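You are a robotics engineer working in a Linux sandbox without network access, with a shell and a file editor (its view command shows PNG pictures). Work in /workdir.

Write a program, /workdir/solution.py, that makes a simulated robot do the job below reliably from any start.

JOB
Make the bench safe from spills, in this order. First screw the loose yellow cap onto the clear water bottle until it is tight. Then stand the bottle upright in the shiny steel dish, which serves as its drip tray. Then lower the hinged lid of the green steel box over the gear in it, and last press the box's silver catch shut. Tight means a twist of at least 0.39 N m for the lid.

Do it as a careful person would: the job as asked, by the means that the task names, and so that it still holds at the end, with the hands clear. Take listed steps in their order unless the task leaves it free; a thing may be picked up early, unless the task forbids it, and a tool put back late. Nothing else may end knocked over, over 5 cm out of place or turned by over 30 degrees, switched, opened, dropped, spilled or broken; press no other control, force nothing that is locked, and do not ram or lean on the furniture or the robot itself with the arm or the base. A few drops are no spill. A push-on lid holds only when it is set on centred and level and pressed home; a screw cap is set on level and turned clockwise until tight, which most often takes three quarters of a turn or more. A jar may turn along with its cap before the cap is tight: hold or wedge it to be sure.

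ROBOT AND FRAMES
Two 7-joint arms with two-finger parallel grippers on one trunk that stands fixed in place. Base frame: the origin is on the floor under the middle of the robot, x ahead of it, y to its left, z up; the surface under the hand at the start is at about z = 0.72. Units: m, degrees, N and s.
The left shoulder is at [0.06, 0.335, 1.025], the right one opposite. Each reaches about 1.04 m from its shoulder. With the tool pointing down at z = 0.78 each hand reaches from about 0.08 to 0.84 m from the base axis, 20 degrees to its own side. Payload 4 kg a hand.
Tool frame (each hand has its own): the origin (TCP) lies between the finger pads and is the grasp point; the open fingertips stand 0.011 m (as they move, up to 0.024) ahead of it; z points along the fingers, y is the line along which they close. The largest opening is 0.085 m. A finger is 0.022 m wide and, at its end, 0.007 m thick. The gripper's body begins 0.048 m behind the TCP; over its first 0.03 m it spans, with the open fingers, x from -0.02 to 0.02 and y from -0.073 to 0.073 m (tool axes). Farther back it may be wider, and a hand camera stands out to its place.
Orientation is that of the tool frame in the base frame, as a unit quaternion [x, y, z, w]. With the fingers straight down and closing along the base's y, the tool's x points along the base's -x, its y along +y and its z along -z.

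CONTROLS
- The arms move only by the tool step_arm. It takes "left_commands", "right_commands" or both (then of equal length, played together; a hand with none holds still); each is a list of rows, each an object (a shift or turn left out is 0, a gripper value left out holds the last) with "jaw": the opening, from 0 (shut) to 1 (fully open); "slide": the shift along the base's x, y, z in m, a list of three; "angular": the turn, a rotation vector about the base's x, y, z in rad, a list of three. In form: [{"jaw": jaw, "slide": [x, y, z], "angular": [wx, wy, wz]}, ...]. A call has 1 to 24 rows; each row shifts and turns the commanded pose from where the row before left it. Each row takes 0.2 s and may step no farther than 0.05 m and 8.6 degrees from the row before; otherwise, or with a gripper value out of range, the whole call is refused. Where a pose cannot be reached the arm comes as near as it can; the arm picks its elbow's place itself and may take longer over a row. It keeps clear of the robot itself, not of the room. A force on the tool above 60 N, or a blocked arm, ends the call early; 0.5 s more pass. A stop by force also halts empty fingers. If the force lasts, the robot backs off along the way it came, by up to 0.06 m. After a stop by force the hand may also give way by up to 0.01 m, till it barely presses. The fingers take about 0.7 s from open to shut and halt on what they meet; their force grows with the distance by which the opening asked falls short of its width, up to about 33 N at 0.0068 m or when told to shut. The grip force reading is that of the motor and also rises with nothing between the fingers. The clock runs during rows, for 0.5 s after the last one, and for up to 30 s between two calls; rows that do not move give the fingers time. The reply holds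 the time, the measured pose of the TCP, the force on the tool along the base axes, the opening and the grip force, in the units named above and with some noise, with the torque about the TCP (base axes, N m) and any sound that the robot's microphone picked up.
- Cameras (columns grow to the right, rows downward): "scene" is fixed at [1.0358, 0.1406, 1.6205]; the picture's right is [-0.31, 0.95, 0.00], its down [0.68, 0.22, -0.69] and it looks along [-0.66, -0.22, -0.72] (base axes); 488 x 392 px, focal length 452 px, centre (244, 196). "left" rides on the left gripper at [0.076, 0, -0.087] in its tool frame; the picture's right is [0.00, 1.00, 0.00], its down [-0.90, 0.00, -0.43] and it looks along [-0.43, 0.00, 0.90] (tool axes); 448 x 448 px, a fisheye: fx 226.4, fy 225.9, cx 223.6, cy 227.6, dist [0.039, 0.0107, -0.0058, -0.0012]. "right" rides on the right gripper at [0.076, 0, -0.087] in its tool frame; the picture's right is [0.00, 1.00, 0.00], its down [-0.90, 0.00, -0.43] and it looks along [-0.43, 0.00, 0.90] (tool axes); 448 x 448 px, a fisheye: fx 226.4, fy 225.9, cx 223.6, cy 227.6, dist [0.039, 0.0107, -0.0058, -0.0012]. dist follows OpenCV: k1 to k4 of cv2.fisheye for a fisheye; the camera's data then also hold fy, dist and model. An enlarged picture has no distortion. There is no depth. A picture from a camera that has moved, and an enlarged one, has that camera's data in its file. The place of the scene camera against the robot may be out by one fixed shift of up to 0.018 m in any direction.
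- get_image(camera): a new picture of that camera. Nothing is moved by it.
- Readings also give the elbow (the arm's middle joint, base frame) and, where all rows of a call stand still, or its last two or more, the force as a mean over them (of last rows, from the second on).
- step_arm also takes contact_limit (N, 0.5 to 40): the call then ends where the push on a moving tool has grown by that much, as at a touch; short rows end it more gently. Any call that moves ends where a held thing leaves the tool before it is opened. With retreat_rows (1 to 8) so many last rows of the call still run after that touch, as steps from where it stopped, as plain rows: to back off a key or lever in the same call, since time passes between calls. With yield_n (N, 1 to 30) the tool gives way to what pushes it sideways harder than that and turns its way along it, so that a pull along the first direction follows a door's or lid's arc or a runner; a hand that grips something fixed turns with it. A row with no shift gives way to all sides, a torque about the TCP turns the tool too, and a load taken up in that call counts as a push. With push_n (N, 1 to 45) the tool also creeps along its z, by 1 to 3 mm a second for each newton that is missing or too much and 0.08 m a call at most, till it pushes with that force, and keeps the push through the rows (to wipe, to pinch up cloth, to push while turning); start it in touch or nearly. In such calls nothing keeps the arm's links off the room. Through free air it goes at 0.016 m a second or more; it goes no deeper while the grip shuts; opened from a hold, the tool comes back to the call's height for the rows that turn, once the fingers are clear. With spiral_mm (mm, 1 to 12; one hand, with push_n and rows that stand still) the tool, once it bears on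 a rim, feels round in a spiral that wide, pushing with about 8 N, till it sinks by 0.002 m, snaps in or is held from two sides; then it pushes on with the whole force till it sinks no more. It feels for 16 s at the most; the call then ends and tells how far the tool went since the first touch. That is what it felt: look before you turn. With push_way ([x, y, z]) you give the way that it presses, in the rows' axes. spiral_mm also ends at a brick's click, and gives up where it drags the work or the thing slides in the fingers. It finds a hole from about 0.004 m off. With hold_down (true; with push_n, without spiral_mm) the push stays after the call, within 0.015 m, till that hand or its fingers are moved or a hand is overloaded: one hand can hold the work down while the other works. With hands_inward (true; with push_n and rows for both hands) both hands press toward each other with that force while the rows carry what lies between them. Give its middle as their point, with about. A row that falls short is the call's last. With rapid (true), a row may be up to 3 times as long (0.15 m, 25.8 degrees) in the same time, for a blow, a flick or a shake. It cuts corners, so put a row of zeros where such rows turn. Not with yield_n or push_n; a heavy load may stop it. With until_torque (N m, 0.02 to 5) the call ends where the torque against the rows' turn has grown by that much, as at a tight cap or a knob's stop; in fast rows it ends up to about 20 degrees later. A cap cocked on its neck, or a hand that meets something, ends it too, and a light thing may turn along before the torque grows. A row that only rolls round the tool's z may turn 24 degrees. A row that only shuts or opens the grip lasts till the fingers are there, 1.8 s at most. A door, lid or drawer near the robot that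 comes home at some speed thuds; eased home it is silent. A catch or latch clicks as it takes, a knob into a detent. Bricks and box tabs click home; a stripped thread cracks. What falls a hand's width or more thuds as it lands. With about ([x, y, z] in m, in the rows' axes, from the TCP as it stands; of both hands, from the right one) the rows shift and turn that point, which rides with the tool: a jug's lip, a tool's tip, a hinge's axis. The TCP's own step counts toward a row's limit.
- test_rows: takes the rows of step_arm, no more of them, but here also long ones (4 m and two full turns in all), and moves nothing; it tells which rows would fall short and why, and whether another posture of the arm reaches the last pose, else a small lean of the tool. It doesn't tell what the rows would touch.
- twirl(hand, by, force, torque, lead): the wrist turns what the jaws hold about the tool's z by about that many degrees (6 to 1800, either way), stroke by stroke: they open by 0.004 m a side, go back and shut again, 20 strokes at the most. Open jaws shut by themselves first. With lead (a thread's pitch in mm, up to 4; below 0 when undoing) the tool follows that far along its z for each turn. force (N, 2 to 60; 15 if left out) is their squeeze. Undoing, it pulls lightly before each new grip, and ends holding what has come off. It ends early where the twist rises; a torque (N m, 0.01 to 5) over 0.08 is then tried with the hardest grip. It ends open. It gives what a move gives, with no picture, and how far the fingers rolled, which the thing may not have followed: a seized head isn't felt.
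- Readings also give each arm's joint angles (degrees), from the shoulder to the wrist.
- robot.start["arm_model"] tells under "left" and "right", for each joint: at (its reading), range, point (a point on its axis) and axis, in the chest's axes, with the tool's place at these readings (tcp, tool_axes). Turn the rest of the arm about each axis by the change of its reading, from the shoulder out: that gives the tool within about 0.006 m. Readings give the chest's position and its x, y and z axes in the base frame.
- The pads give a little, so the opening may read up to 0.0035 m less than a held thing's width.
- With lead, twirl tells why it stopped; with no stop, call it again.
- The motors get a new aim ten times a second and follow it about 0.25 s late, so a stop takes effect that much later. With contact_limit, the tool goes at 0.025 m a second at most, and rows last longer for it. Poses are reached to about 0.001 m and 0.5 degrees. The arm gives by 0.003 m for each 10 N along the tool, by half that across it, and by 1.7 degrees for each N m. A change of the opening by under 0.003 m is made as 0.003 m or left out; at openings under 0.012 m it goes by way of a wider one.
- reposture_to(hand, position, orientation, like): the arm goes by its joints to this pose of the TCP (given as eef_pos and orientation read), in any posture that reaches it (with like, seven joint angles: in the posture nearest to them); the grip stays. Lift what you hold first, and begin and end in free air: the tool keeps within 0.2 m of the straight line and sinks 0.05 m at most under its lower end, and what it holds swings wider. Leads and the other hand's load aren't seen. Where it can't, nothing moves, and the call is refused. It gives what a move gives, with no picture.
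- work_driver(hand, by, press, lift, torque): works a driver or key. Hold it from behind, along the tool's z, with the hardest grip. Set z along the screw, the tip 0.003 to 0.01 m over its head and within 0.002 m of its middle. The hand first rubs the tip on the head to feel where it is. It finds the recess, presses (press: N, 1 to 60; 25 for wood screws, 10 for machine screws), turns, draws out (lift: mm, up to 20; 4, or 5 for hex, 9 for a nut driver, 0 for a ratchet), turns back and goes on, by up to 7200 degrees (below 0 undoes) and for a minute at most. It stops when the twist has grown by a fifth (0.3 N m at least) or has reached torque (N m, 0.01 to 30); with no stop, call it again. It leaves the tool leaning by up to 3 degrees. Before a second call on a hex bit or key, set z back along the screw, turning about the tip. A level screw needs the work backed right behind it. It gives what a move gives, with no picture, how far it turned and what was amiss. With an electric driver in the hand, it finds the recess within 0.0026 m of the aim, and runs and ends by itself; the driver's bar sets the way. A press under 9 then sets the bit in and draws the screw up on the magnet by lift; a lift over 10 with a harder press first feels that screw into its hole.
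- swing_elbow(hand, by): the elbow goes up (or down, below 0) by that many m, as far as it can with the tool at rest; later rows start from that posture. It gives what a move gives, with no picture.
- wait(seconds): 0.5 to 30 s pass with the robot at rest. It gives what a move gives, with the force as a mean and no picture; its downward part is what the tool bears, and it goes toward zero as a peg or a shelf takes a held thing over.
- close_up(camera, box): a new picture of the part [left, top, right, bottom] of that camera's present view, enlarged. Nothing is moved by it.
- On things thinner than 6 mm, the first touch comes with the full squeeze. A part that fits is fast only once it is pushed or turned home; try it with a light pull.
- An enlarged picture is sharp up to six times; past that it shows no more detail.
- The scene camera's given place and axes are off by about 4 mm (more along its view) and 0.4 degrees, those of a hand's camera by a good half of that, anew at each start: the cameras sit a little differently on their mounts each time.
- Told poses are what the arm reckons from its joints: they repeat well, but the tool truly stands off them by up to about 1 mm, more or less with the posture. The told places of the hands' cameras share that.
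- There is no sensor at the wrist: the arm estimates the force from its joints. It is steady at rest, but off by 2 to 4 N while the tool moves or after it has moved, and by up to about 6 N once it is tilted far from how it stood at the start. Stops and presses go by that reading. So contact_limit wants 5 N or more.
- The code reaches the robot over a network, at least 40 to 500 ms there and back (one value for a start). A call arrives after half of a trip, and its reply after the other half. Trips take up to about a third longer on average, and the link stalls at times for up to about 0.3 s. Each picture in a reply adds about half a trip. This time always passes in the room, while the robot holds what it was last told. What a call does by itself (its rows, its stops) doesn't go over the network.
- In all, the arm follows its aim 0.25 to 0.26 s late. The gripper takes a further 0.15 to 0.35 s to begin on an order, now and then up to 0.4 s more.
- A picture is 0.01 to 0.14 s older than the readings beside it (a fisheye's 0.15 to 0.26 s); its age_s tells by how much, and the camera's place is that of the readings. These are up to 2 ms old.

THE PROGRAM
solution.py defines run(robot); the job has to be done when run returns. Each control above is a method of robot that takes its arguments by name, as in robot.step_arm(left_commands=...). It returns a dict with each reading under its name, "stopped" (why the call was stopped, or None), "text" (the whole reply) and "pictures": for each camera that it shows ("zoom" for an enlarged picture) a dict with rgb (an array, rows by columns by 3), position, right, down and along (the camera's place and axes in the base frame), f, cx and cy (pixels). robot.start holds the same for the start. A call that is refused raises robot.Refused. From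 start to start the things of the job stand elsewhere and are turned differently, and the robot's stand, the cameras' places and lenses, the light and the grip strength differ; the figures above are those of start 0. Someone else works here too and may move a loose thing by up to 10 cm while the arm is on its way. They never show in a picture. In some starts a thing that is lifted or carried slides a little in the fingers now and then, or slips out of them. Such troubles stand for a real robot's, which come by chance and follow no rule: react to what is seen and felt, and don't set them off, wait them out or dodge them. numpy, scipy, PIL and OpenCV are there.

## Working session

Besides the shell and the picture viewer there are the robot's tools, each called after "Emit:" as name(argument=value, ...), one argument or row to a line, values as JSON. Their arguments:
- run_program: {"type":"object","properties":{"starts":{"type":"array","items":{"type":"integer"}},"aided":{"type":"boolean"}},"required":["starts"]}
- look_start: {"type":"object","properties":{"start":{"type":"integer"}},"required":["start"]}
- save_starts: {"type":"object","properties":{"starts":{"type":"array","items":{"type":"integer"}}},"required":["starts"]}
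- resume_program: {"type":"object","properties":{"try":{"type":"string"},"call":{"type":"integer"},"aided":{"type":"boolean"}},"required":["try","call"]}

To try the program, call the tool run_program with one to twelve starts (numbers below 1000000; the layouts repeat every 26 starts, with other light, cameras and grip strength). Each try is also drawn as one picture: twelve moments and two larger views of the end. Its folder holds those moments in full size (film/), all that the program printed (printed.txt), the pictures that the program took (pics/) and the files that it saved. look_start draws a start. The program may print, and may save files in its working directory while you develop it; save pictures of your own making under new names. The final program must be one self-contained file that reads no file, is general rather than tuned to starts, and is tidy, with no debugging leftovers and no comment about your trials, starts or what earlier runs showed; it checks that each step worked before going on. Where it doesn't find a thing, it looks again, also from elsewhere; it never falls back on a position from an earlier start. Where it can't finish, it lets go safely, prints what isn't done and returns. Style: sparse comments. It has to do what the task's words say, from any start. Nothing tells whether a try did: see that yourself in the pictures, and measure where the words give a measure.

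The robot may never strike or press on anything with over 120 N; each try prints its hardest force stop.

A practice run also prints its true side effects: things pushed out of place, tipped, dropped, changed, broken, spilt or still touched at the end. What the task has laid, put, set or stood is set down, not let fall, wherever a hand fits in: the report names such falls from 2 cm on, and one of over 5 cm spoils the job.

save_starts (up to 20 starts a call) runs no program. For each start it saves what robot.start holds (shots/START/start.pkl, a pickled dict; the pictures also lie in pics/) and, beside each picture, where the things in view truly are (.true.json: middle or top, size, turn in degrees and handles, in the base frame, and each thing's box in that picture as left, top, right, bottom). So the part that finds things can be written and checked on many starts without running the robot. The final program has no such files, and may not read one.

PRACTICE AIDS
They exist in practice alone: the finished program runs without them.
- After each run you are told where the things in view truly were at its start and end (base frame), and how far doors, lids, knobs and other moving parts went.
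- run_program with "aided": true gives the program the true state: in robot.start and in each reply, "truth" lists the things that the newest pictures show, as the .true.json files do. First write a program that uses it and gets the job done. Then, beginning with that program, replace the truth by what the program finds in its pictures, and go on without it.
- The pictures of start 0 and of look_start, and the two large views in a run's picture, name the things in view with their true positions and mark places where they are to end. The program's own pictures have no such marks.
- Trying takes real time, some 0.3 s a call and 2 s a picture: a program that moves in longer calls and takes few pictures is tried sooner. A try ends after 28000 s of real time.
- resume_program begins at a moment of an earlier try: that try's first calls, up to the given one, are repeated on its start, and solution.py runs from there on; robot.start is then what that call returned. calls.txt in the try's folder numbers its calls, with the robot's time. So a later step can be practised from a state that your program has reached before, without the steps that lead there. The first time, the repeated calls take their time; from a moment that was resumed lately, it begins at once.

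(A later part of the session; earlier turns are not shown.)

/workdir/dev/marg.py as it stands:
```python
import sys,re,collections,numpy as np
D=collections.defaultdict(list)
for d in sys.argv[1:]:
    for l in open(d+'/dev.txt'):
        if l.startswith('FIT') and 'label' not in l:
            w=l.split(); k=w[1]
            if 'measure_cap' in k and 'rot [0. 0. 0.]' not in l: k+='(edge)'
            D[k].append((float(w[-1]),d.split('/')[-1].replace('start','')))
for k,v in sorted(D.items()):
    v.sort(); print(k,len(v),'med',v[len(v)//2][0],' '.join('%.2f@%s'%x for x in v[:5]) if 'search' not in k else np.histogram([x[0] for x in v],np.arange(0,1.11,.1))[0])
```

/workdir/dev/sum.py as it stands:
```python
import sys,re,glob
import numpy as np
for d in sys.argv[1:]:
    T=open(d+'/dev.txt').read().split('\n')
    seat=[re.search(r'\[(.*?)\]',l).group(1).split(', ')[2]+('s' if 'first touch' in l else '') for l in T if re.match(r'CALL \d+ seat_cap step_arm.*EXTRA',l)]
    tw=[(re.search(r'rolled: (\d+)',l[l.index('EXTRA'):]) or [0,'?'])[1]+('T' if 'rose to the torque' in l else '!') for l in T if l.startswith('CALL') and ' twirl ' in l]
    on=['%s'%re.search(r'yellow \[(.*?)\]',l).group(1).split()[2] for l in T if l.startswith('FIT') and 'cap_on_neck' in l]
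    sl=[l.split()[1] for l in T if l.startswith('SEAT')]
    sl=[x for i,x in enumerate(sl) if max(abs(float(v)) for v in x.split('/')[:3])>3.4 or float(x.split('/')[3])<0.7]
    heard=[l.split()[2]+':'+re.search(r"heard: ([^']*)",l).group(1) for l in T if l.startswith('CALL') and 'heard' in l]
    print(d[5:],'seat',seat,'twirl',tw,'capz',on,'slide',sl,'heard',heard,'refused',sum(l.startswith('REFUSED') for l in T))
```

Emit:
run_program(
  starts=[160,135,145,164,165,166,167,168,169,170,171,172],
  aided=false,
)

```text
start 160: the program ran to its end; ended at 259 s after 170 calls; force stops 0; side effects: none; picture: runs/044_start160/film.png
truly, at the start (base frame, m): water bottle middle [0.408, -0.063, 0.826], turned 135.0 degrees; steel parts dish middle [0.485, -0.232, 0.741], turned 141.0 degrees; battery box lid middle [0.546, 0.301, 0.87], turned to 105.0 degrees (shut 0.0, open 105.0); battery box catch middle [0.353, 0.296, 0.799], turned to 90.0 degrees (shut 0.0, open 90.0); lid middle [0.42, 0.05, 0.726], turned -90.0 degrees; black dual charger middle [0.438, 0.35, 0.739], turned -90.0 degrees; green steel battery box middle [0.434, 0.3, 0.757], turned -90.0 degrees; purple flight battery middle [0.601, 0.082, 0.733], turned -4.0 degrees
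truly, at the end (base frame, m): water bottle middle [0.485, -0.227, 0.84], turned 114.0 degrees; steel parts dish middle [0.485, -0.232, 0.741], turned 141.0 degrees; battery box lid middle [0.438, 0.302, 0.792], turned to -0.0 degrees (shut 0.0, open 105.0); battery box catch middle [0.357, 0.301, 0.799], turned to -0.0 degrees (shut 0.0, open 90.0); lid middle [0.485, -0.227, 0.944], turned -11.0 degrees; green steel battery box middle [0.434, 0.3, 0.757], turned -90.0 degrees; hex key middle [0.6, -0.43, 0.722], turned 0.0 degrees; blue flight battery middle [0.601, 0.278, 0.733], turned 3.0 degrees; sponge middle [0.585, 0.4, 0.736]; green flight battery middle [0.601, 0.212, 0.733], turned -2.0 degrees; grey wash bowl middle [0.763, -0.335, 0.747], turned -90.0 degrees; kitchen scale middle [0.38, -0.55, 0.729], turned -90.0 degrees; pliers middle [0.567, -0.582, 0.728], turned -85.0 degrees; mug middle [0.585, 0.51, 0.767], turned 30.0 degrees; orange flight battery middle [0.601, 0.148, 0.733], turned 1.0 degrees
truly, parts that move: battery box lid turns from 0 (shut) to 105 (open) degrees: 105 at the start, -0 to 105 on the way, -0 at the end; battery box catch turns from 0 (shut) to 90 (open) degrees: 90 at the start, -0 to 90 on the way, -0 at the end; dual charger current roller turns from 0 (shut) to 360 (open) degrees: -0 at the start, -0 to -0 on the way, -0 at the end; dual charger start key slides from 0 (shut) to 2 (open) mm: -0 at the start, -0 to -0 on the way, -0 at the end; dual charger store key slides from 0 (shut) to 2 (open) mm: -0 at the start, -0 to -0 on the way, -0 at the end; dual charger right socket slides from 0 (shut) to 0 (open) mm: -0 at the start, -0 to -0 on the way, -0 at the end; kitchen scale tare button slides from 0 (shut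) to 2 (open) mm: -0 at the start, -0 to -0 on the way, -0 at the end; power station switch turns from -18 (shut) to 18 (open) degrees: -18 at the start, -18 to -18 on the way, -18 at the end
Done: the bottle is capped and in its dish, the box is shut and latched.

start 135: the program ran to its end; ended at 313 s after 173 calls; force stops 0; side effects: none; picture: runs/044_start135/film.png
truly, at the start (base frame, m): water bottle middle [0.465, -0.222, 0.826], turned 19.0 degrees; steel parts dish middle [0.46, -0.386, 0.741], turned -141.0 degrees; battery box lid middle [0.546, 0.201, 0.87], turned to 105.0 degrees (shut 0.0, open 105.0); battery box catch middle [0.353, 0.196, 0.799], turned to 90.0 degrees (shut 0.0, open 90.0); lid middle [0.42, -0.05, 0.726], turned -90.0 degrees
truly, at the end (base frame, m): water bottle middle [0.459, -0.391, 0.84], turned 1.0 degrees; steel parts dish middle [0.46, -0.386, 0.741], turned -141.0 degrees; battery box lid middle [0.439, 0.201, 0.792], turned to -0.0 degrees (shut 0.0, open 105.0); battery box catch middle [0.357, 0.2, 0.799], turned to 1.2 degrees (shut 0.0, open 90.0); lid middle [0.459, -0.391, 0.944], turned -24.0 degrees; green steel battery box middle [0.434, 0.2, 0.757], turned -90.0 degrees; kitchen scale middle [0.38, -0.65, 0.729], turned -90.0 degrees; hex key middle [0.6, -0.53, 0.722], turned 0.0 degrees; pliers middle [0.567, -0.682, 0.728], turned -85.0 degrees; blue flight battery middle [0.601, 0.178, 0.733], turned 3.0 degrees; cross screwdriver middle [0.655, -0.63, 0.735], turned -92.0 degrees; sponge middle [0.585, 0.3, 0.736]; green flight battery middle [0.601, 0.112, 0.733], turned -2.0 degrees; mug middle [0.585, 0.41, 0.767], turned 30.0 degrees; orange flight battery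 middle [0.601, 0.048, 0.733], turned 1.0 degrees; nut driver middle [0.7, -0.635, 0.735], turned -87.0 degrees
truly, parts that move: battery box lid turns from 0 (shut) to 105 (open) degrees: 105 at the start, -0 to 105 on the way, -0 at the end; battery box catch turns from 0 (shut) to 90 (open) degrees: 90 at the start, 1.2 to 90 on the way, 1.2 at the end; dual charger current roller turns from 0 (shut) to 360 (open) degrees: -0 at the start, -0 to -0 on the way, -0 at the end; dual charger start key slides from 0 (shut) to 2 (open) mm: -0 at the start, -0 to -0 on the way, -0 at the end; dual charger store key slides from 0 (shut) to 2 (open) mm: -0 at the start, -0 to -0 on the way, -0 at the end; dual charger left socket slides from 0 (shut) to 0 (open) mm: -0 at the start, -0 to -0 on the way, -0 at the end; dual charger power inlet slides from 0 (shut) to 0 (open) mm: -0 at the start, -0 to -0 on the way, -0 at the end; dual charger right socket slides from 0 (shut) to 0 (open) mm: -0 at the start, -0 to -0 on the way, -0 at the end
Done: the bottle is capped and in its dish, the box is shut and latched.

start 145: the program ran to its end; ended at 276 s after 153 calls; force stops 0; side effects: none; picture: runs/044_start145/film.png
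truly, at the start (base frame, m): water bottle middle [0.433, -0.159, 0.826], turned -67.0 degrees; steel parts dish middle [0.648, -0.12, 0.741], turned 90.0 degrees; battery box lid middle [0.546, 0.301, 0.87], turned to 105.0 degrees (shut 0.0, open 105.0); battery box catch middle [0.353, 0.296, 0.799], turned to 90.0 degrees (shut 0.0, open 90.0); green steel battery box middle [0.434, 0.3, 0.757], turned -90.0 degrees; black dual charger middle [0.438, 0.35, 0.739], turned -90.0 degrees; power bank middle [0.442, 0.24, 0.731], turned -90.0 degrees; blue flight battery middle [0.601, 0.278, 0.733], turned 3.0 degrees; green flight battery middle [0.601, 0.212, 0.733], turned -2.0 degrees; mug middle [0.585, 0.51, 0.767], turned 30.0 degrees; orange flight battery middle [0.601, 0.148, 0.733], turned 1.0 degrees; green battery lead middle [0.674, 0.216, 0.728]
truly, at the end (base frame, m): water bottle middle [0.649, -0.117, 0.84], turned -120.0 degrees; steel parts dish middle [0.648, -0.12, 0.741], turned 90.0 degrees; battery box lid middle [0.438, 0.301, 0.792], turned to -0.0 degrees (shut 0.0, open 105.0); battery box catch middle [0.357, 0.3, 0.799], turned to -0.0 degrees (shut 0.0, open 90.0); lid middle [0.649, -0.117, 0.944], turned -46.0 degrees; green steel battery box middle [0.434, 0.3, 0.757], turned -90.0 degrees; grey wash bowl middle [0.763, -0.335, 0.747], turned -90.0 degrees; blue flight battery middle [0.601, 0.278, 0.733], turned 3.0 degrees; red spare stub antenna middle [0.823, -0.105, 0.729], turned 169.0 degrees; hex key middle [0.6, -0.43, 0.722], turned 0.0 degrees; sponge middle [0.585, 0.4, 0.736]; green flight battery middle [0.601, 0.212, 0.733], turned -2.0 degrees; mug middle [0.585, 0.51, 0.767], turned 30.0 degrees; red spare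 stub antenna middle [0.835, -0.058, 0.729], turned -166.0 degrees; orange flight battery middle [0.601, 0.148, 0.733], turned 1.0 degrees; pink left-hand push-on propeller middle [0.875, -0.11, 0.725], turned -90.0 degrees
truly, parts that move: battery box lid turns from 0 (shut) to 105 (open) degrees: 105 at the start, -0 to 105 on the way, -0 at the end; battery box catch turns from 0 (shut) to 90 (open) degrees: 90 at the start, -0 to 90 on the way, -0 at the end; dual charger current roller turns from 0 (shut) to 360 (open) degrees: -0 at the start, -0 to -0 on the way, -0 at the end; dual charger start key slides from 0 (shut) to 2 (open) mm: -0 at the start, -0 to -0 on the way, -0 at the end; dual charger store key slides from 0 (shut) to 2 (open) mm: -0 at the start, -0 to -0 on the way, -0 at the end; battery checker socket slides from 0 (shut) to 0 (open) mm: -0 at the start, -0 to -0 on the way, -0 at the end; power station switch turns from -18 (shut) to 18 (open) degrees: -18 at the start, -18 to -18 on the way, -18 at the end
Done: the bottle is capped and in its dish, the box is shut and latched.

start 164: the program ran to its end; ended at 269 s after 206 calls; force stops 0; side effects: none; picture: runs/044_start164/film.png
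truly, at the start (base frame, m): water bottle middle [0.419, -0.081, 0.826], turned -63.0 degrees; steel parts dish middle [0.736, -0.2, 0.741], turned -115.0 degrees; battery box lid middle [0.596, 0.251, 0.87], turned to 105.0 degrees (shut 0.0, open 105.0); battery box catch middle [0.403, 0.246, 0.799], turned to 90.0 degrees (shut 0.0, open 90.0); lid middle [0.47, 0.0, 0.726], turned -90.0 degrees; purple flight battery middle [0.651, 0.032, 0.733], turned -4.0 degrees; orange flight battery middle [0.651, 0.098, 0.733], turned 1.0 degrees
truly, at the end (base frame, m): water bottle middle [0.737, -0.199, 0.84], turned -142.0 degrees; steel parts dish middle [0.736, -0.2, 0.741], turned -115.0 degrees; battery box lid middle [0.489, 0.252, 0.792], turned to -0.0 degrees (shut 0.0, open 105.0); battery box catch middle [0.408, 0.251, 0.799], turned to -0.0 degrees (shut 0.0, open 90.0); lid middle [0.737, -0.199, 0.944], turned -50.0 degrees; green steel battery box middle [0.484, 0.25, 0.757], turned -90.0 degrees; grey wash bowl middle [0.813, -0.385, 0.747], turned -90.0 degrees; blue flight battery middle [0.651, 0.228, 0.733], turned 3.0 degrees; sponge middle [0.635, 0.35, 0.736]; red spare stub antenna middle [0.873, -0.155, 0.729], turned 169.0 degrees; green flight battery middle [0.651, 0.162, 0.733], turned -2.0 degrees; mug middle [0.635, 0.46, 0.767], turned 30.0 degrees; orange flight battery middle [0.651, 0.098, 0.733], turned 1.0 degrees; red spare stub antenna middle [0.885, -0.108, 0.729], turned -166.0 degrees; pink left-hand push-on propeller middle [0.925, -0.16, 0.725], turned -90.0 degrees; orange right-hand propeller middle [0.949, -0.363, 0.728], turned -90.0 degrees
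truly, parts that move: battery box lid turns from 0 (shut) to 105 (open) degrees: 105 at the start, -0 to 105 on the way, -0 at the end; battery box catch turns from 0 (shut) to 90 (open) degrees: 90 at the start, -0 to 90 on the way, -0 at the end; dual charger current roller turns from 0 (shut) to 360 (open) degrees: -0 at the start, -0 to -0 on the way, -0 at the end; dual charger start key slides from 0 (shut) to 2 (open) mm: -0 at the start, -0 to -0 on the way, -0 at the end; dual charger store key slides from 0 (shut) to 2 (open) mm: -0 at the start, -0 to -0 on the way, -0 at the end; dual charger right socket slides from 0 (shut) to 0 (open) mm: -0 at the start, -0 to -0 on the way, -0 at the end; battery checker socket slides from 0 (shut) to 0 (open) mm: -0 at the start, -0 to -0 on the way, -0 at the end; power station switch turns from -18 (shut) to 18 (open) degrees: -18 at the start, -18 to -18 on the way, -18 at the end
Trying to screw the cap on: it found no way there; nothing moved
Done: the bottle is capped and in its dish, the box is shut and latched.

start 165: the program ran to its end; ended at 354 s after 181 calls; force stops 0; side effects: none; picture: runs/044_start165/film.png
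truly, at the start (base frame, m): water bottle middle [0.683, -0.015, 0.826], turned -68.0 degrees; steel parts dish middle [0.466, -0.253, 0.741], turned 174.0 degrees; battery box lid middle [0.595, 0.301, 0.87], turned to 105.0 degrees (shut 0.0, open 105.0); battery box catch middle [0.403, 0.296, 0.799], turned to 90.0 degrees (shut 0.0, open 90.0); kitchen scale middle [0.43, -0.55, 0.729], turned -90.0 degrees; kitchen scale tare button middle [0.344, -0.605, 0.739], slid to -0.0 (shut 0.0, open 0.002)
truly, at the end (base frame, m): water bottle middle [0.467, -0.247, 0.84], turned -33.0 degrees; steel parts dish middle [0.466, -0.253, 0.741], turned 174.0 degrees; battery box lid middle [0.489, 0.302, 0.792], turned to -0.0 degrees (shut 0.0, open 105.0); battery box catch middle [0.408, 0.301, 0.799], turned to -0.0 degrees (shut 0.0, open 90.0); lid middle [0.467, -0.247, 0.944], turned 41.0 degrees; green steel battery box middle [0.484, 0.301, 0.757], turned -90.0 degrees; hex key middle [0.65, -0.43, 0.722], turned 0.0 degrees; kitchen scale middle [0.43, -0.55, 0.729], turned -90.0 degrees; blue flight battery middle [0.651, 0.279, 0.733], turned 3.0 degrees; sponge middle [0.635, 0.4, 0.736]; green flight battery middle [0.651, 0.213, 0.733], turned -2.0 degrees; pliers middle [0.617, -0.582, 0.728], turned -85.0 degrees; mug middle [0.635, 0.51, 0.767], turned 30.0 degrees; cross screwdriver middle [0.705, -0.53, 0.735], turned -92.0 degrees; orange flight battery middle [0.651, 0.148, 0.733], turned 1.0 degrees; grey wash bowl middle [0.813, -0.335, 0.747], turned -90.0 degrees
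truly, parts that move: battery box lid turns from 0 (shut) to 105 (open) degrees: 105 at the start, -0 to 105 on the way, -0 at the end; battery box catch turns from 0 (shut) to 90 (open) degrees: 90 at the start, -0 to 90 on the way, -0 at the end; kitchen scale tare button slides from 0 (shut) to 2 (open) mm: -0 at the start, -0 to -0 on the way, -0 at the end; dual charger current roller turns from 0 (shut) to 360 (open) degrees: -0 at the start, -0 to -0 on the way, -0 at the end; dual charger start key slides from 0 (shut) to 2 (open) mm: -0 at the start, -0 to -0 on the way, -0 at the end; dual charger store key slides from 0 (shut) to 2 (open) mm: -0 at the start, -0 to -0 on the way, -0 at the end; dual charger power inlet slides from 0 (shut) to 0 (open) mm: -0 at the start, -0 to -0 on the way, -0 at the end; battery checker socket slides from 0 (shut) to 0 (open) mm: -0 at the start, -0 to -0 on the way, -0 at the end
Done: the bottle is capped and in its dish, the box is shut and latched.

start 166: the program ran to its end; ended at 307 s after 181 calls; force stops 0; side effects: none; picture: runs/044_start166/film.png
truly, at the start (base frame, m): water bottle middle [0.563, -0.283, 0.826], turned 44.0 degrees; steel parts dish middle [0.803, -0.193, 0.741], turned 93.0 degrees; battery box lid middle [0.646, 0.251, 0.87], turned to 105.0 degrees (shut 0.0, open 105.0); battery box catch middle [0.453, 0.246, 0.799], turned to 90.0 degrees (shut 0.0, open 90.0); green steel battery box middle [0.534, 0.25, 0.757], turned -90.0 degrees
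truly, at the end (base frame, m): water bottle middle [0.801, -0.192, 0.84], turned 2.0 degrees; steel parts dish middle [0.803, -0.193, 0.741], turned 93.0 degrees; battery box lid middle [0.539, 0.252, 0.792], turned to -0.0 degrees (shut 0.0, open 105.0); battery box catch middle [0.457, 0.252, 0.799], turned to -0.0 degrees (shut 0.0, open 90.0); lid middle [0.801, -0.192, 0.944], turned -34.0 degrees; green steel battery box middle [0.534, 0.251, 0.757], turned -90.0 degrees; grey wash bowl middle [0.863, -0.385, 0.747], turned -90.0 degrees; hex key middle [0.7, -0.48, 0.722], turned 0.0 degrees; blue flight battery middle [0.701, 0.228, 0.733], turned 3.0 degrees; sponge middle [0.685, 0.35, 0.736]; green flight battery middle [0.701, 0.162, 0.733], turned -2.0 degrees; mug middle [0.685, 0.46, 0.767], turned 30.0 degrees; orange flight battery middle [0.701, 0.098, 0.733], turned 1.0 degrees; red spare stub antenna middle [0.923, -0.155, 0.729], turned 169.0 degrees; purple flight battery middle [0.701, 0.032, 0.733], turned -4.0 degrees; cross screwdriver middle [0.755, -0.58, 0.735], turned -92.0 degrees
truly, parts that move: battery box lid turns from 0 (shut) to 105 (open) degrees: 105 at the start, 0 to 105 on the way, -0 at the end; battery box catch turns from 0 (shut) to 90 (open) degrees: 90 at the start, -0 to 90 on the way, -0 at the end; dual charger current roller turns from 0 (shut) to 360 (open) degrees: -0 at the start, -0 to -0 on the way, -0 at the end; kitchen scale tare button slides from 0 (shut) to 2 (open) mm: -0 at the start, -0 to -0 on the way, -0 at the end; dual charger store key slides from 0 (shut) to 2 (open) mm: -0 at the start, -0 to -0 on the way, -0 at the end; dual charger start key slides from 0 (shut) to 2 (open) mm: -0 at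 the start, -0 to -0 on the way, -0 at the end; dual charger right socket slides from 0 (shut) to 0 (open) mm: -0 at the start, -0 to -0 on the way, -0 at the end; battery checker socket slides from 0 (shut) to 0 (open) mm: -0 at the start, -0 to -0 on the way, -0 at the end
Done: the bottle is capped and in its dish, the box is shut and latched.

start 167: the program ran to its end; ended at 311 s after 177 calls; force stops 0; side effects: none; picture: runs/044_start167/film.png
truly, at the start (base frame, m): water bottle middle [0.457, -0.216, 0.826], turned -178.0 degrees; steel parts dish middle [0.677, -0.333, 0.741], turned -110.0 degrees; battery box lid middle [0.646, 0.251, 0.87], turned to 105.0 degrees (shut 0.0, open 105.0); battery box catch middle [0.453, 0.246, 0.799], turned to 90.0 degrees (shut 0.0, open 90.0); lid middle [0.52, 0.0, 0.726], turned -90.0 degrees; dual charger current roller middle [0.552, 0.262, 0.754], turned to -0.0 degrees (shut 0.0, open 360.0); green steel battery box middle [0.534, 0.25, 0.757], turned -90.0 degrees; black dual charger middle [0.538, 0.3, 0.739], turned -90.0 degrees; power bank middle [0.542, 0.19, 0.731], turned -90.0 degrees
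truly, at the end (base frame, m): water bottle middle [0.678, -0.327, 0.84], turned 128.0 degrees; steel parts dish middle [0.677, -0.333, 0.741], turned -110.0 degrees; battery box lid middle [0.539, 0.252, 0.792], turned to -0.0 degrees (shut 0.0, open 105.0); battery box catch middle [0.457, 0.251, 0.799], turned to -0.0 degrees (shut 0.0, open 90.0); lid middle [0.678, -0.327, 0.944], turned -60.0 degrees; green steel battery box middle [0.534, 0.251, 0.757], turned -90.0 degrees; hex key middle [0.7, -0.48, 0.722], turned 0.0 degrees; cross screwdriver middle [0.755, -0.58, 0.735], turned -92.0 degrees; pliers middle [0.667, -0.632, 0.728], turned -85.0 degrees; blue flight battery middle [0.701, 0.228, 0.733], turned 3.0 degrees; kitchen scale middle [0.48, -0.6, 0.729], turned -90.0 degrees; grey wash bowl middle [0.863, -0.385, 0.747], turned -90.0 degrees; sponge middle [0.685, 0.35, 0.736]; green flight battery middle [0.701, 0.162, 0.733], turned -2.0 degrees; nut driver middle [0.8, -0.585, 0.735], turned -87.0 degrees; mug middle [0.685, 0.46, 0.767], turned 30.0 degrees
truly, parts that move: battery box lid turns from 0 (shut) to 105 (open) degrees: 105 at the start, -0 to 105 on the way, -0 at the end; battery box catch turns from 0 (shut) to 90 (open) degrees: 90 at the start, -0 to 90 on the way, -0 at the end; dual charger current roller turns from 0 (shut) to 360 (open) degrees: -0 at the start, -0 to -0 on the way, -0 at the end; kitchen scale tare button slides from 0 (shut) to 2 (open) mm: -0 at the start, -0 to -0 on the way, -0 at the end; power station switch turns from -18 (shut) to 18 (open) degrees: -18 at the start, -18 to -18 on the way, -18 at the end
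Done: the bottle is capped and in its dish, the box is shut and latched.

start 168: the program ran to its end; ended at 254 s after 171 calls; force stops 0; side effects: none; picture: runs/044_start168/film.png
truly, at the start (base frame, m): water bottle middle [0.481, -0.151, 0.826], turned -3.0 degrees; steel parts dish middle [0.545, -0.306, 0.741], turned -61.0 degrees; battery box lid middle [0.596, 0.251, 0.87], turned to 105.0 degrees (shut 0.0, open 105.0); battery box catch middle [0.403, 0.246, 0.799], turned to 90.0 degrees (shut 0.0, open 90.0); green steel battery box middle [0.484, 0.25, 0.757], turned -90.0 degrees; power bank middle [0.492, 0.19, 0.731], turned -90.0 degrees; black dual charger middle [0.488, 0.3, 0.739], turned -90.0 degrees
truly, at the end (base frame, m): water bottle middle [0.546, -0.303, 0.84], turned -25.0 degrees; steel parts dish middle [0.545, -0.306, 0.741], turned -61.0 degrees; battery box lid middle [0.489, 0.252, 0.792], turned to -0.0 degrees (shut 0.0, open 105.0); battery box catch middle [0.408, 0.252, 0.799], turned to -0.0 degrees (shut 0.0, open 90.0); lid middle [0.546, -0.303, 0.944], turned -13.0 degrees; green steel battery box middle [0.485, 0.251, 0.757], turned -90.0 degrees; blue flight battery middle [0.651, 0.228, 0.733], turned 3.0 degrees; sponge middle [0.635, 0.35, 0.736]; green flight battery middle [0.651, 0.162, 0.733], turned -2.0 degrees; mug middle [0.635, 0.46, 0.767], turned 30.0 degrees; grey wash bowl middle [0.813, -0.385, 0.747], turned -90.0 degrees; orange flight battery middle [0.651, 0.098, 0.733], turned 1.0 degrees
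truly, parts that move: battery box lid turns from 0 (shut) to 105 (open) degrees: 105 at the start, -0 to 105 on the way, -0 at the end; battery box catch turns from 0 (shut) to 90 (open) degrees: 90 at the start, -0 to 90 on the way, -0 at the end; dual charger current roller turns from 0 (shut) to 360 (open) degrees: -0 at the start, -0 to -0 on the way, -0 at the end; dual charger start key slides from 0 (shut) to 2 (open) mm: -0 at the start, -0 to -0 on the way, -0 at the end; dual charger store key slides from 0 (shut) to 2 (open) mm: -0 at the start, -0 to -0 on the way, -0 at the end; dual charger right socket slides from 0 (shut) to 0 (open) mm: -0 at the start, -0 to -0 on the way, -0 at the end; kitchen scale tare button slides from 0 (shut) to 2 (open) mm: -0 at the start, -0 to -0 on the way, -0 at the end; power station switch turns from -18 (shut) to 18 (open) degrees: -18 at the start, -18 to -18 on the way, -18 at the end
Done: the bottle is capped and in its dish, the box is shut and latched.

start 169: the program ran to its end; ended at 304 s after 185 calls; force stops 0; side effects: none; picture: runs/044_start169/film.png
truly, at the start (base frame, m): water bottle middle [0.756, -0.148, 0.826], turned 115.0 degrees; steel parts dish middle [0.523, -0.307, 0.741], turned 165.0 degrees; battery box lid middle [0.646, 0.301, 0.87], turned to 105.0 degrees (shut 0.0, open 105.0); battery box catch middle [0.453, 0.296, 0.799], turned to 90.0 degrees (shut 0.0, open 90.0); kitchen scale tare button middle [0.394, -0.605, 0.739], slid to -0.0 (shut 0.0, open 0.002); kitchen scale middle [0.48, -0.55, 0.729], turned -90.0 degrees; pliers middle [0.667, -0.582, 0.728], turned -85.0 degrees; dual charger current roller middle [0.552, 0.312, 0.754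], turned to -0.0 degrees (shut 0.0, open 360.0); green steel battery box middle [0.534, 0.3, 0.757], turned -90.0 degrees; power bank middle [0.542, 0.24, 0.731], turned -90.0 degrees; black dual charger middle [0.538, 0.35, 0.739], turned -90.0 degrees
truly, at the end (base frame, m): water bottle middle [0.522, -0.304, 0.84], turned 151.0 degrees; steel parts dish middle [0.523, -0.307, 0.741], turned 165.0 degrees; battery box lid middle [0.539, 0.302, 0.792], turned to -0.0 degrees (shut 0.0, open 105.0); battery box catch middle [0.457, 0.301, 0.799], turned to -0.0 degrees (shut 0.0, open 90.0); lid middle [0.522, -0.304, 0.944], turned -6.0 degrees; green steel battery box middle [0.534, 0.301, 0.757], turned -90.0 degrees; kitchen scale middle [0.48, -0.55, 0.729], turned -90.0 degrees; hex key middle [0.7, -0.43, 0.722], turned 0.0 degrees; pliers middle [0.667, -0.582, 0.728], turned -85.0 degrees; blue flight battery middle [0.701, 0.278, 0.733], turned 3.0 degrees; sponge middle [0.685, 0.4, 0.736]; green flight battery middle [0.701, 0.212, 0.733], turned -2.0 degrees; cross screwdriver middle [0.755, -0.53, 0.735], turned -92.0 degrees; mug middle [0.685, 0.51, 0.767], turned 30.0 degrees; orange flight battery middle [0.701, 0.148, 0.733], turned 1.0 degrees; nut driver middle [0.8, -0.535, 0.735], turned -87.0 degrees
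truly, parts that move: battery box lid turns from 0 (shut) to 105 (open) degrees: 105 at the start, -0 to 105 on the way, -0 at the end; battery box catch turns from 0 (shut) to 90 (open) degrees: 90 at the start, -0 to 90 on the way, -0 at the end; kitchen scale tare button slides from 0 (shut) to 2 (open) mm: -0 at the start, -0 to -0 on the way, -0 at the end; dual charger current roller turns from 0 (shut) to 360 (open) degrees: -0 at the start, -0 to -0 on the way, -0 at the end; dual charger store key slides from 0 (shut) to 2 (open) mm: -0 at the start, -0 to -0 on the way, -0 at the end; dual charger start key slides from 0 (shut) to 2 (open) mm: -0 at the start, -0 to -0 on the way, -0 at the end; dual charger right socket slides from 0 (shut) to 0 (open) mm: -0 at the start, -0 to -0 on the way, -0 at the end; dual charger left socket slides from 0 (shut) to 0 (open) mm: -0 at the start, -0 to -0 on the way, -0 at the end
Done: the bottle is capped and in its dish, the box is shut and latched.

start 170: the program ran to its end; ended at 308 s after 175 calls; force stops 0; side effects: none; picture: runs/044_start170/film.png
truly, at the start (base frame, m): water bottle middle [0.645, -0.125, 0.826], turned 162.0 degrees; steel parts dish middle [0.475, -0.301, 0.741], turned -132.0 degrees; battery box lid middle [0.646, 0.251, 0.87], turned to 105.0 degrees (shut 0.0, open 105.0); battery box catch middle [0.453, 0.246, 0.799], turned to 90.0 degrees (shut 0.0, open 90.0); green steel battery box middle [0.534, 0.25, 0.757], turned -90.0 degrees; lid middle [0.52, 0.0, 0.726], turned -90.0 degrees; black dual charger middle [0.538, 0.3, 0.739], turned -90.0 degrees
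truly, at the end (base frame, m): water bottle middle [0.474, -0.296, 0.84], turned -172.0 degrees; steel parts dish middle [0.475, -0.301, 0.741], turned -132.0 degrees; battery box lid middle [0.538, 0.252, 0.792], turned to -0.0 degrees (shut 0.0, open 105.0); battery box catch middle [0.457, 0.251, 0.799], turned to -0.0 degrees (shut 0.0, open 90.0); lid middle [0.474, -0.296, 0.944], turned 21.0 degrees; green steel battery box middle [0.534, 0.251, 0.757], turned -90.0 degrees; kitchen scale middle [0.48, -0.6, 0.729], turned -90.0 degrees; blue flight battery middle [0.701, 0.228, 0.733], turned 3.0 degrees; sponge middle [0.685, 0.35, 0.736]; green flight battery middle [0.701, 0.162, 0.733], turned -2.0 degrees; mug middle [0.685, 0.46, 0.767], turned 30.0 degrees; orange flight battery middle [0.701, 0.098, 0.733], turned 1.0 degrees
truly, parts that move: battery box lid turns from 0 (shut) to 105 (open) degrees: 105 at the start, -0 to 105 on the way, -0 at the end; battery box catch turns from 0 (shut) to 90 (open) degrees: 90 at the start, -0 to 90 on the way, -0 at the end; dual charger current roller turns from 0 (shut) to 360 (open) degrees: -0 at the start, -0 to -0 on the way, -0 at the end; dual charger store key slides from 0 (shut) to 2 (open) mm: -0 at the start, -0 to -0 on the way, -0 at the end; dual charger start key slides from 0 (shut) to 2 (open) mm: -0 at the start, -0 to -0 on the way, -0 at the end; dual charger right socket slides from 0 (shut) to 0 (open) mm: -0 at the start, -0 to -0 on the way, -0 at the end; dual charger left socket slides from 0 (shut) to 0 (open) mm: -0 at the start, -0 to -0 on the way, -0 at the end; battery checker socket slides from 0 (shut) to 0 (open) mm: -0 at the start, -0 to -0 on the way, -0 at the end
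Done: the bottle is capped and in its dish, the box is shut and latched.

start 171: the program ran to its end; ended at 254 s after 153 calls; force stops 0; side effects: none; picture: runs/044_start171/film.png
truly, at the start (base frame, m): water bottle middle [0.433, -0.159, 0.826], turned -67.0 degrees; steel parts dish middle [0.648, -0.12, 0.741], turned 90.0 degrees; battery box lid middle [0.546, 0.301, 0.87], turned to 105.0 degrees (shut 0.0, open 105.0); battery box catch middle [0.353, 0.296, 0.799], turned to 90.0 degrees (shut 0.0, open 90.0); black dual charger middle [0.438, 0.35, 0.739], turned -90.0 degrees; green steel battery box middle [0.434, 0.3, 0.757], turned -90.0 degrees; lid middle [0.42, 0.05, 0.726], turned -90.0 degrees; power bank middle [0.442, 0.24, 0.731], turned -90.0 degrees; purple flight battery middle [0.601, 0.082, 0.733], turned -4.0 degrees; mug middle [0.585, 0.51, 0.767], turned 30.0 degrees; sponge middle [0.585, 0.4, 0.736]; blue flight battery middle [0.601, 0.278, 0.733], turned 3.0 degrees; green flight battery middle [0.601, 0.212, 0.733], turned -2.0 degrees
truly, at the end (base frame, m): water bottle middle [0.647, -0.12, 0.84], turned -117.0 degrees; steel parts dish middle [0.648, -0.12, 0.741], turned 90.0 degrees; battery box lid middle [0.439, 0.301, 0.792], turned to -0.0 degrees (shut 0.0, open 105.0); battery box catch middle [0.358, 0.301, 0.799], turned to -0.0 degrees (shut 0.0, open 90.0); lid middle [0.647, -0.12, 0.944], turned -45.0 degrees; green steel battery box middle [0.434, 0.3, 0.757], turned -90.0 degrees; grey wash bowl middle [0.763, -0.335, 0.747], turned -90.0 degrees; blue flight battery middle [0.601, 0.278, 0.733], turned 3.0 degrees; red spare stub antenna middle [0.823, -0.105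, 0.729], turned 169.0 degrees; sponge middle [0.585, 0.4, 0.736]; green flight battery middle [0.601, 0.212, 0.733], turned -2.0 degrees; mug middle [0.585, 0.51, 0.767], turned 30.0 degrees; red spare stub antenna middle [0.835, -0.058, 0.729], turned -166.0 degrees; orange flight battery middle [0.601, 0.148, 0.733], turned 1.0 degrees; pink left-hand push-on propeller middle [0.875, -0.11, 0.725], turned -90.0 degrees; black small parts box middle [0.875, -0.086, 0.732], turned -90.0 degrees
truly, parts that move: battery box lid turns from 0 (shut) to 105 (open) degrees: 105 at the start, -0 to 105 on the way, -0 at the end; battery box catch turns from 0 (shut) to 90 (open) degrees: 90 at the start, -0 to 90 on the way, -0 at the end; dual charger current roller turns from 0 (shut) to 360 (open) degrees: -0 at the start, -0 to -0 on the way, -0 at the end; dual charger start key slides from 0 (shut) to 2 (open) mm: -0 at the start, -0 to -0 on the way, -0 at the end; dual charger store key slides from 0 (shut) to 2 (open) mm: -0 at the start, -0 to -0 on the way, -0 at the end; battery checker socket slides from 0 (shut) to 0 (open) mm: -0 at the start, -0 to -0 on the way, -0 at the end; power station switch turns from -18 (shut) to 18 (open) degrees: -18 at the start, -18 to -18 on the way, -18 at the end
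Done: the bottle is capped and in its dish, the box is shut and latched.

start 172: the program ran to its end; ended at 339 s after 177 calls; force stops 0; side effects: none; picture: runs/044_start172/film.png
truly, at the start (base frame, m): water bottle middle [0.662, -0.094, 0.826], turned -92.0 degrees; steel parts dish middle [0.576, -0.271, 0.741], turned 65.0 degrees; battery box lid middle [0.546, 0.301, 0.87], turned to 105.0 degrees (shut 0.0, open 105.0); battery box catch middle [0.353, 0.296, 0.799], turned to 90.0 degrees (shut 0.0, open 90.0); kitchen scale middle [0.38, -0.55, 0.729], turned -90.0 degrees; pliers middle [0.567, -0.582, 0.728], turned -85.0 degrees; kitchen scale tare button middle [0.294, -0.605, 0.739], slid to -0.0 (shut 0.0, open 0.002); cross screwdriver middle [0.655, -0.53, 0.735], turned -92.0 degrees; hex key middle [0.6, -0.43, 0.722], turned 0.0 degrees; nut driver middle [0.7, -0.535, 0.735], turned -87.0 degrees; green steel battery box middle [0.434, 0.3, 0.757], turned -90.0 degrees; power bank middle [0.442, 0.24, 0.731], turned -90.0 degrees; black dual charger middle [0.438, 0.35, 0.739], turned -90.0 degrees
truly, at the end (base frame, m): water bottle middle [0.576, -0.274, 0.84], turned -87.0 degrees; steel parts dish middle [0.576, -0.271, 0.741], turned 65.0 degrees; battery box lid middle [0.438, 0.301, 0.792], turned to -0.0 degrees (shut 0.0, open 105.0); battery box catch middle [0.357, 0.3, 0.799], turned to -0.0 degrees (shut 0.0, open 90.0); lid middle [0.576, -0.274, 0.944], turned -4.0 degrees; green steel battery box middle [0.434, 0.3, 0.757], turned -90.0 degrees; hex key middle [0.6, -0.43, 0.722], turned 0.0 degrees; cross screwdriver middle [0.655, -0.53, 0.735], turned -92.0 degrees; grey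 wash bowl middle [0.763, -0.335, 0.747], turned -90.0 degrees; pliers middle [0.567, -0.582, 0.728], turned -85.0 degrees; nut driver middle [0.7, -0.535, 0.735], turned -87.0 degrees; blue flight battery middle [0.601, 0.278, 0.733], turned 3.0 degrees; sponge middle [0.585, 0.4, 0.736]; green flight battery middle [0.601, 0.212, 0.733], turned -2.0 degrees; kitchen scale middle [0.38, -0.55, 0.729], turned -90.0 degrees; mug middle [0.585, 0.51, 0.767], turned 30.0 degrees
truly, parts that move: battery box lid turns from 0 (shut) to 105 (open) degrees: 105 at the start, -0 to 105 on the way, -0 at the end; battery box catch turns from 0 (shut) to 90 (open) degrees: 90 at the start, -0 to 90 on the way, -0 at the end; kitchen scale tare button slides from 0 (shut) to 2 (open) mm: -0 at the start, -0 to -0 on the way, -0 at the end; dual charger current roller turns from 0 (shut) to 360 (open) degrees: -0 at the start, -0 to -0 on the way, -0 at the end; dual charger start key slides from 0 (shut) to 2 (open) mm: -0 at the start, -0 to -0 on the way, -0 at the end; dual charger store key slides from 0 (shut) to 2 (open) mm: -0 at the start, -0 to -0 on the way, -0 at the end; battery checker socket slides from 0 (shut) to 0 (open) mm: -0 at the start, -0 to -0 on the way, -0 at the end; dual charger power inlet slides from 0 (shut) to 0 (open) mm: -0 at the start, -0 to -0 on the way, -0 at the end
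Done: the bottle is capped and in its dish, the box is shut and latched.
```

```bash
cd /workdir && python3 dev/sum.py runs/044_* | cut -c1-250; python3 dev/marg.py runs/044_*; grep -n -B6 -A3 REFUSED runs/044_start164/dev.txt | cut -c1-230; grep -n "grip_bottle reposture" -B3 runs/044_start164/dev.txt | cut -c1-230; echo; grep -H -B4 -A1 REFUSED runs/0[23]*/dev.txt runs/042*/dev.txt | cut -c6-220 | head -60
```

```text
044_start135 seat ['0.9503'] twirl ['232T'] capz ['0.9328', '0.9298'] slide [] heard [] refused 0
044_start145 seat ['0.9498'] twirl ['232T'] capz ['0.9324', '0.9293'] slide [] heard [] refused 0
044_start160 seat ['0.9505'] twirl ['252T'] capz ['0.933', '0.9292'] slide [] heard [] refused 0
044_start164 seat ['0.9513'] twirl ['242T'] capz ['0.933', '0.9297'] slide [] heard [] refused 1
044_start165 seat ['0.9511'] twirl ['253T'] capz ['0.9327', '0.9296'] slide [] heard [] refused 0
044_start166 seat ['0.9507'] twirl ['232T'] capz ['0.9323', '0.9293'] slide [] heard [] refused 0
044_start167 seat ['0.9509'] twirl ['232T'] capz ['0.9327', '0.9291'] slide [] heard [] refused 0
044_start168 seat ['0.9576', '0.951s'] twirl ['261T'] capz ['0.9336', '0.9296'] slide [] heard ['lower_lid:thud'] refused 0
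044_start169 seat ['0.9512'] twirl ['262T'] capz ['0.933', '0.9295'] slide [] heard [] refused 0
044_start170 seat ['0.9508'] twirl ['261T'] capz ['0.9324', '0.9293'] slide [] heard [] refused 0
044_start171 seat ['0.9471'] twirl ['232T'] capz ['0.9333', '0.9295'] slide [] heard [] refused 0
044_start172 seat ['0.9576', '0.9507s'] twirl ['263T'] capz ['0.9336', '0.9299'] slide [] heard [] refused 0
bottle_stands/measure_top 12 med 0.89 0.84@044_170 0.86@044_160 0.86@044_164 0.89@044_145 0.89@044_165
catch_is_shut 12 med 1.0 1.00@044_135 1.00@044_145 1.00@044_160 1.00@044_164 1.00@044_165
check_box_in_place/measure_box 24 med 0.74 0.50@044_145 0.52@044_164 0.53@044_135 0.53@044_170 0.55@044_160
grip_bottle/bottle_stands/measure_top 48 med 0.86 0.75@044_168 0.75@044_168 0.77@044_135 0.77@044_168 0.77@044_170
locate_bottle/measure_bottle/measure_top 13 med 1.0 1.00@044_135 1.00@044_145 1.00@044_160 1.00@044_164 1.00@044_164
measure_neck 24 med 0.9 0.88@044_145 0.88@044_165 0.88@044_166 0.88@044_168 0.88@044_170
pick_cap/cap_in_hand 12 med 0.76 0.72@044_167 0.74@044_165 0.75@044_172 0.76@044_135 0.76@044_160
pick_cap/look_at_cap/measure_cap 36 med 1.0 1.00@044_135 1.00@044_135 1.00@044_135 1.00@044_145 1.00@044_145
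seat_cap/line_up_cap/cap_in_hand 36 med 0.78 0.65@044_172 0.67@044_145 0.68@044_145 0.69@044_172 0.72@044_170
survey/measure_box 13 med 0.83 0.62@044_167 0.63@044_169 0.72@044_135 0.73@044_170 0.83@044_165
survey/search_bottle/measure_bottle/measure_top 26 med 0.81 [10  3  0  0  0  0  0  0  1  3  9]
survey/search_cap/measure_cap 13 med 1.0 [ 0  0  0  0  0  0  0  0  0  0 13]
tighten/cap_on_neck 24 med 1.0 0.87@044_145 0.95@044_165 0.97@044_165 1.00@044_135 1.00@044_135
view_box/measure_box 48 med 0.71 0.24@044_160 0.26@044_135 0.34@044_164 0.34@044_166 0.34@044_169
14-CALL 16 survey step_arm left t 14.3 [0.4797, 0.2488, 1.119] w 0.0852 F [1.1, 0.2, -0.4] j [11, 9, -4, 84, 5, 78, 155] 
15-CALL 17 survey step_arm right t 16.8 [0.5999, -0.1608, 1.1202] w 0.0852 F [0.2, 0.4, -1.2] j [14, 28, -11, 57, 11, 85, 151] 
16-CALL 19 locate_bottle step_arm left t 17.8 [0.4797, 0.2502, 1.1208] w 0.0852 F [0.6, 0.1, -0.4] j [10, 9, -4, 84, 5, 78, 155] 
17-CALL 20 locate_bottle step_arm right t 20.5 [0.3844, -0.0945, 1.0129] w 0.0852 F [1.5, 0.2, -0.6] j [22, 3, -20, 114, 12, 45, 151] 
18-FIT locate_bottle/measure_bottle/measure_top 11 yellow [ 0.4174 -0.0836  0.9208] d [ 1.3 -0.7  1.3] rot [0. 0. 0.] q 1.00
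19-CALL 23 locate_bottle step_arm right t 21.9 [0.3846, -0.0945, 1.101] w 0.0852 F [-0.4, -0.5, -0.1] j [21, -1, -20, 101, 8, 61, 156] 
20:REFUSED 24 reposture_to it found no way there; nothing moved
21-PRINT Trying to screw the cap on: it found no way there; nothing moved
22-CALL 25 free_left step_arm left t 23.5 [0.4801, 0.2501, 1.1201] w 0.0852 F [0.2, -0.4, 0.0] j [11, 9, -4, 84, 5, 78, 155] 
23-CALL 26 survey/to_lookout reposture_to left t 24.3 [0.4801, 0.2501, 1.1201] w 0.0852 F [0.2, -0.4, 0.1] j [11, 9, -4, 84, 5, 78, 155] 
37-CALL 43 locate_bottle step_arm right t 40.3 [0.383, -0.0943, 1.0136] w 0.0852 F [0.7, -1.9, -1.2] j [22, 3, -21, 113, 13, 46, 150] 
38-FIT locate_bottle/measure_bottle/measure_top 22 yellow [ 0.4173 -0.0837  0.9214] d [ 1.2 -0.8  1.9] rot [0. 0. 0.] q 1.00
39-CALL 46 locate_bottle step_arm right t 41.9 [0.3836, -0.0955, 1.1003] w 0.0852 F [-0.3, 0.2, -0.8] j [20, -1, -20, 101, 7, 62, 157] 
40:CALL 47 grip_bottle reposture_to right t 55.0 [0.4766, -0.1765, 1.1045] w 0.0852 F [2.7, 1.3, -0.3] j [-37, 59, -77, 68, -3, 94, -89] 

021_start17/dev.txt-CALL 54 let_go step_arm left t 313.5 [0.4674, 0.0041, 1.0048] w 0.0471 F [0.6, 0.6, -1.9] j [39, 54, -3, 34, 4, 118, 3] EXTRA ['left hand out of reach, approached as far as the arm can: row 1 (ro
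021_start17/dev.txt-CALL 55 let_go step_arm left t 314.6 [0.4676, 0.0039, 1.0076] w 0.0471 F [0.6, 1.2, -1.1] j [40, 54, 1, 34, 2, 117, 4] EXTRA ['left hand out of reach, approached as far as the arm can: row 1 (row
021_start17/dev.txt-PRINT Letting go: the left hand cannot reach [0.468 0.004 1.08 ]
021_start17/dev.txt-CALL 56 survey/to_lookout step_arm right t 316.8 [0.4527, -0.1597, 1.0798] w 0.06 F [0.9, 0.5, -5.1] j [-28, 36, -31, 86, -37, 89, -60] 
021_start17/dev.txt:REFUSED 57 reposture_to it found no way there; nothing moved
021_start17/dev.txt-PRINT Trying to screw the cap on: it found no way there; nothing moved
021_start17/dev.txt-CALL 58 let_go step_arm left t 318.0 [0.4666, 0.0051, 1.0104] w 0.0471 F [0.4, 1.1, -2.0] j [40, 53, 1, 34, 2, 118, 4] EXTRA ['left hand out of reach, approached as far as the arm can: row 1 (row
021_start17/dev.txt-CALL 59 let_go step_arm left t 319.0 [0.4665, 0.0055, 1.014] w 0.0471 F [1.0, 1.5, -0.1] j [41, 53, 5, 35, -1, 117, 6] EXTRA ['left hand out of reach, approached as far as the arm can: row 1 (row
021_start17/dev.txt-PRINT Letting go: the left hand cannot reach [0.467 0.004 1.08 ]
021_start17/dev.txt:REFUSED 60 reposture_to it found no way there; nothing moved
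021_start17/dev.txt-PRINT Trying to screw the cap on: it found no way there; nothing moved
021_start17/dev.txt-CALL 61 let_go step_arm left t 320.3 [0.4665, 0.0055, 1.0187] w 0.0471 F [1.6, 0.6, 0.1] j [41, 52, 5, 35, -1, 117, 6] EXTRA ['left hand out of reach, approached as far as the arm can: row 1 (row
021_start17/dev.txt-CALL 62 let_go step_arm left t 321.3 [0.4666, 0.0053, 1.0227] w 0.0471 F [1.4, 0.5, -0.4] j [41, 52, 5, 35, -1, 117, 6] EXTRA ['left hand out of reach, approached as far as the arm can: row 1 (ro
021_start17/dev.txt-PRINT Letting go: the left hand cannot reach [0.466 0.006 1.08 ]
021_start17/dev.txt:REFUSED 63 reposture_to it found no way there; nothing moved
021_start17/dev.txt-PRINT Trying to screw the cap on: it found no way there; nothing moved
021_start17/dev.txt-CALL 64 let_go step_arm left t 322.6 [0.4658, 0.0064, 1.0264] w 0.0471 F [0.7, 0.7, -1.3] j [41, 51, 5, 34, -1, 118, 6] EXTRA ['left hand out of reach, approached as far as the arm can: row 1 (ro
021_start17/dev.txt-CALL 65 let_go step_arm left t 323.5 [0.4656, 0.0061, 1.029] w 0.0471 F [1.2, 1.4, -1.7] j [41, 51, 5, 35, -1, 117, 6] EXTRA ['left hand out of reach, approached as far as the arm can: row 1 (row
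021_start17/dev.txt-PRINT Letting go: the left hand cannot reach [0.467 0.005 1.08 ]
021_start17/dev.txt:REFUSED 66 reposture_to it found no way there; nothing moved
021_start17/dev.txt-PRINT Trying to screw the cap on: it found no way there; nothing moved
021_start17/dev.txt-CALL 67 let_go step_arm left t 324.8 [0.4645, 0.0073, 1.0319] w 0.0471 F [0.2, 1.6, -2.2] j [41, 50, 5, 35, -1, 118, 6] EXTRA ['left hand out of reach, approached as far as the arm can: row 1 (ro
021_start17/dev.txt-CALL 68 let_go step_arm left t 325.8 [0.4651, 0.0073, 1.0343] w 0.0471 F [2.2, 1.0, -1.7] j [41, 51, 5, 34, -1, 118, 6] EXTRA ['left hand out of reach, approached as far as the arm can: row 1 (ro
021_start17/dev.txt-PRINT Letting go: the left hand cannot reach [0.466 0.006 1.08 ]
021_start17/dev.txt:REFUSED 69 reposture_to it found no way there; nothing moved
021_start17/dev.txt-PRINT Trying to screw the cap on: it found no way there; nothing moved

026_start108/dev.txt-CALL 16 locate_bottle step_arm left t 32.5 [0.48, 0.2499, 1.1195] w 0.0853 F [1.1, -2.1, 1.6] j [10, 9, -4, 84, 5, 78, 155] 
026_start108/dev.txt-CALL 17 locate_bottle step_arm right t 35.3 [0.3763, -0.0753, 1.013] w 0.0853 F [0.6, 0.4, -0.7] j [22, 4, -23, 113, 13, 45, 150] 
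026_start108/dev.txt-FIT locate_bottle/measure_bottle/measure_top 8 yellow [ 0.4094 -0.0613  0.9178] d [ 2.5  0.9 -1.7] rot [0. 0. 0.] q 1.00
026_start108/dev.txt-CALL 20 locate_bottle step_arm right t 37.0 [0.3764, -0.0747, 1.1007] w 0.0853 F [-0.5, 1.6, 0.5] j [21, 0, -23, 100, 8, 61, 156] 
026_start108/dev.txt:REFUSED 21 reposture_to it found no way there; nothing moved
026_start108/dev.txt-PRINT Trying to screw the cap on: it found no way there; nothing moved

028_start120/dev.txt-CALL 13 survey step_arm right t 43.8 [0.5996, -0.16, 1.1196] w 0.0853 F [-1.0, -0.4, 1.3] j [15, 28, -9, 58, 10, 84, 152] 
028_start120/dev.txt-CALL 15 locate_bottle step_arm right t 45.8 [0.6258, -0.0961, 1.0137] w 0.0853 F [-0.7, -0.1, 1.0] j [19, 30, -12, 76, 16, 56, 152] 
028_start120/dev.txt-FIT locate_bottle/measure_bottle/measure_top 7 yellow [ 0.6629 -0.0945  0.9184] d [ 2.8 -2.1 -1.1] rot [0. 0. 0.] q 1.00
028_start120/dev.txt-CALL 18 locate_bottle step_arm right t 47.7 [0.6125, -0.1019, 1.1005] w 0.0853 F [-0.9, -0.4, 1.4] j [18, 26, -14, 66, 14, 69, 155] 
028_start120/dev.txt:REFUSED 19 reposture_to it found no way there; nothing moved
028_start120/dev.txt-PRINT Trying to screw the cap on: it found no way there; nothing moved

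039_start105/dev.txt-CALL 12 survey step_arm right t 28.8 [0.6, -0.1603, 1.12] w 0.0851 F [0.1, -1.3, -1.0] j [15, 28, -10, 58, 10, 84, 151] 
039_start105/dev.txt-CALL 14 locate_bottle step_arm right t 30.7 [0.6339, -0.1667, 1.0137] w 0.0851 F [-0.3, 0.5, -1.8] j [12, 28, -10, 79, 14, 55, 153] 
039_start105/dev.txt-FIT locate_bottle/measure_bottle/measure_top 7 yellow [ 0.6664 -0.1689  0.9228] d [-2.5 -2.7  3.3] rot [0. 0. 0.] q 1.00
039_start105/dev.txt-CALL 17 locate_bottle step_arm right t 32.5 [0.6348, -0.1669, 1.1007] w 0.0851 F [-0.3, 0.9, -0.7] j [12, 26, -12, 67, 13, 69, 156] 
039_start105/dev.txt:REFUSED 18 reposture_to it found no way there; nothing moved
039_start105/dev.txt-PRINT Trying to screw the cap on: it found no way there; nothing moved
```

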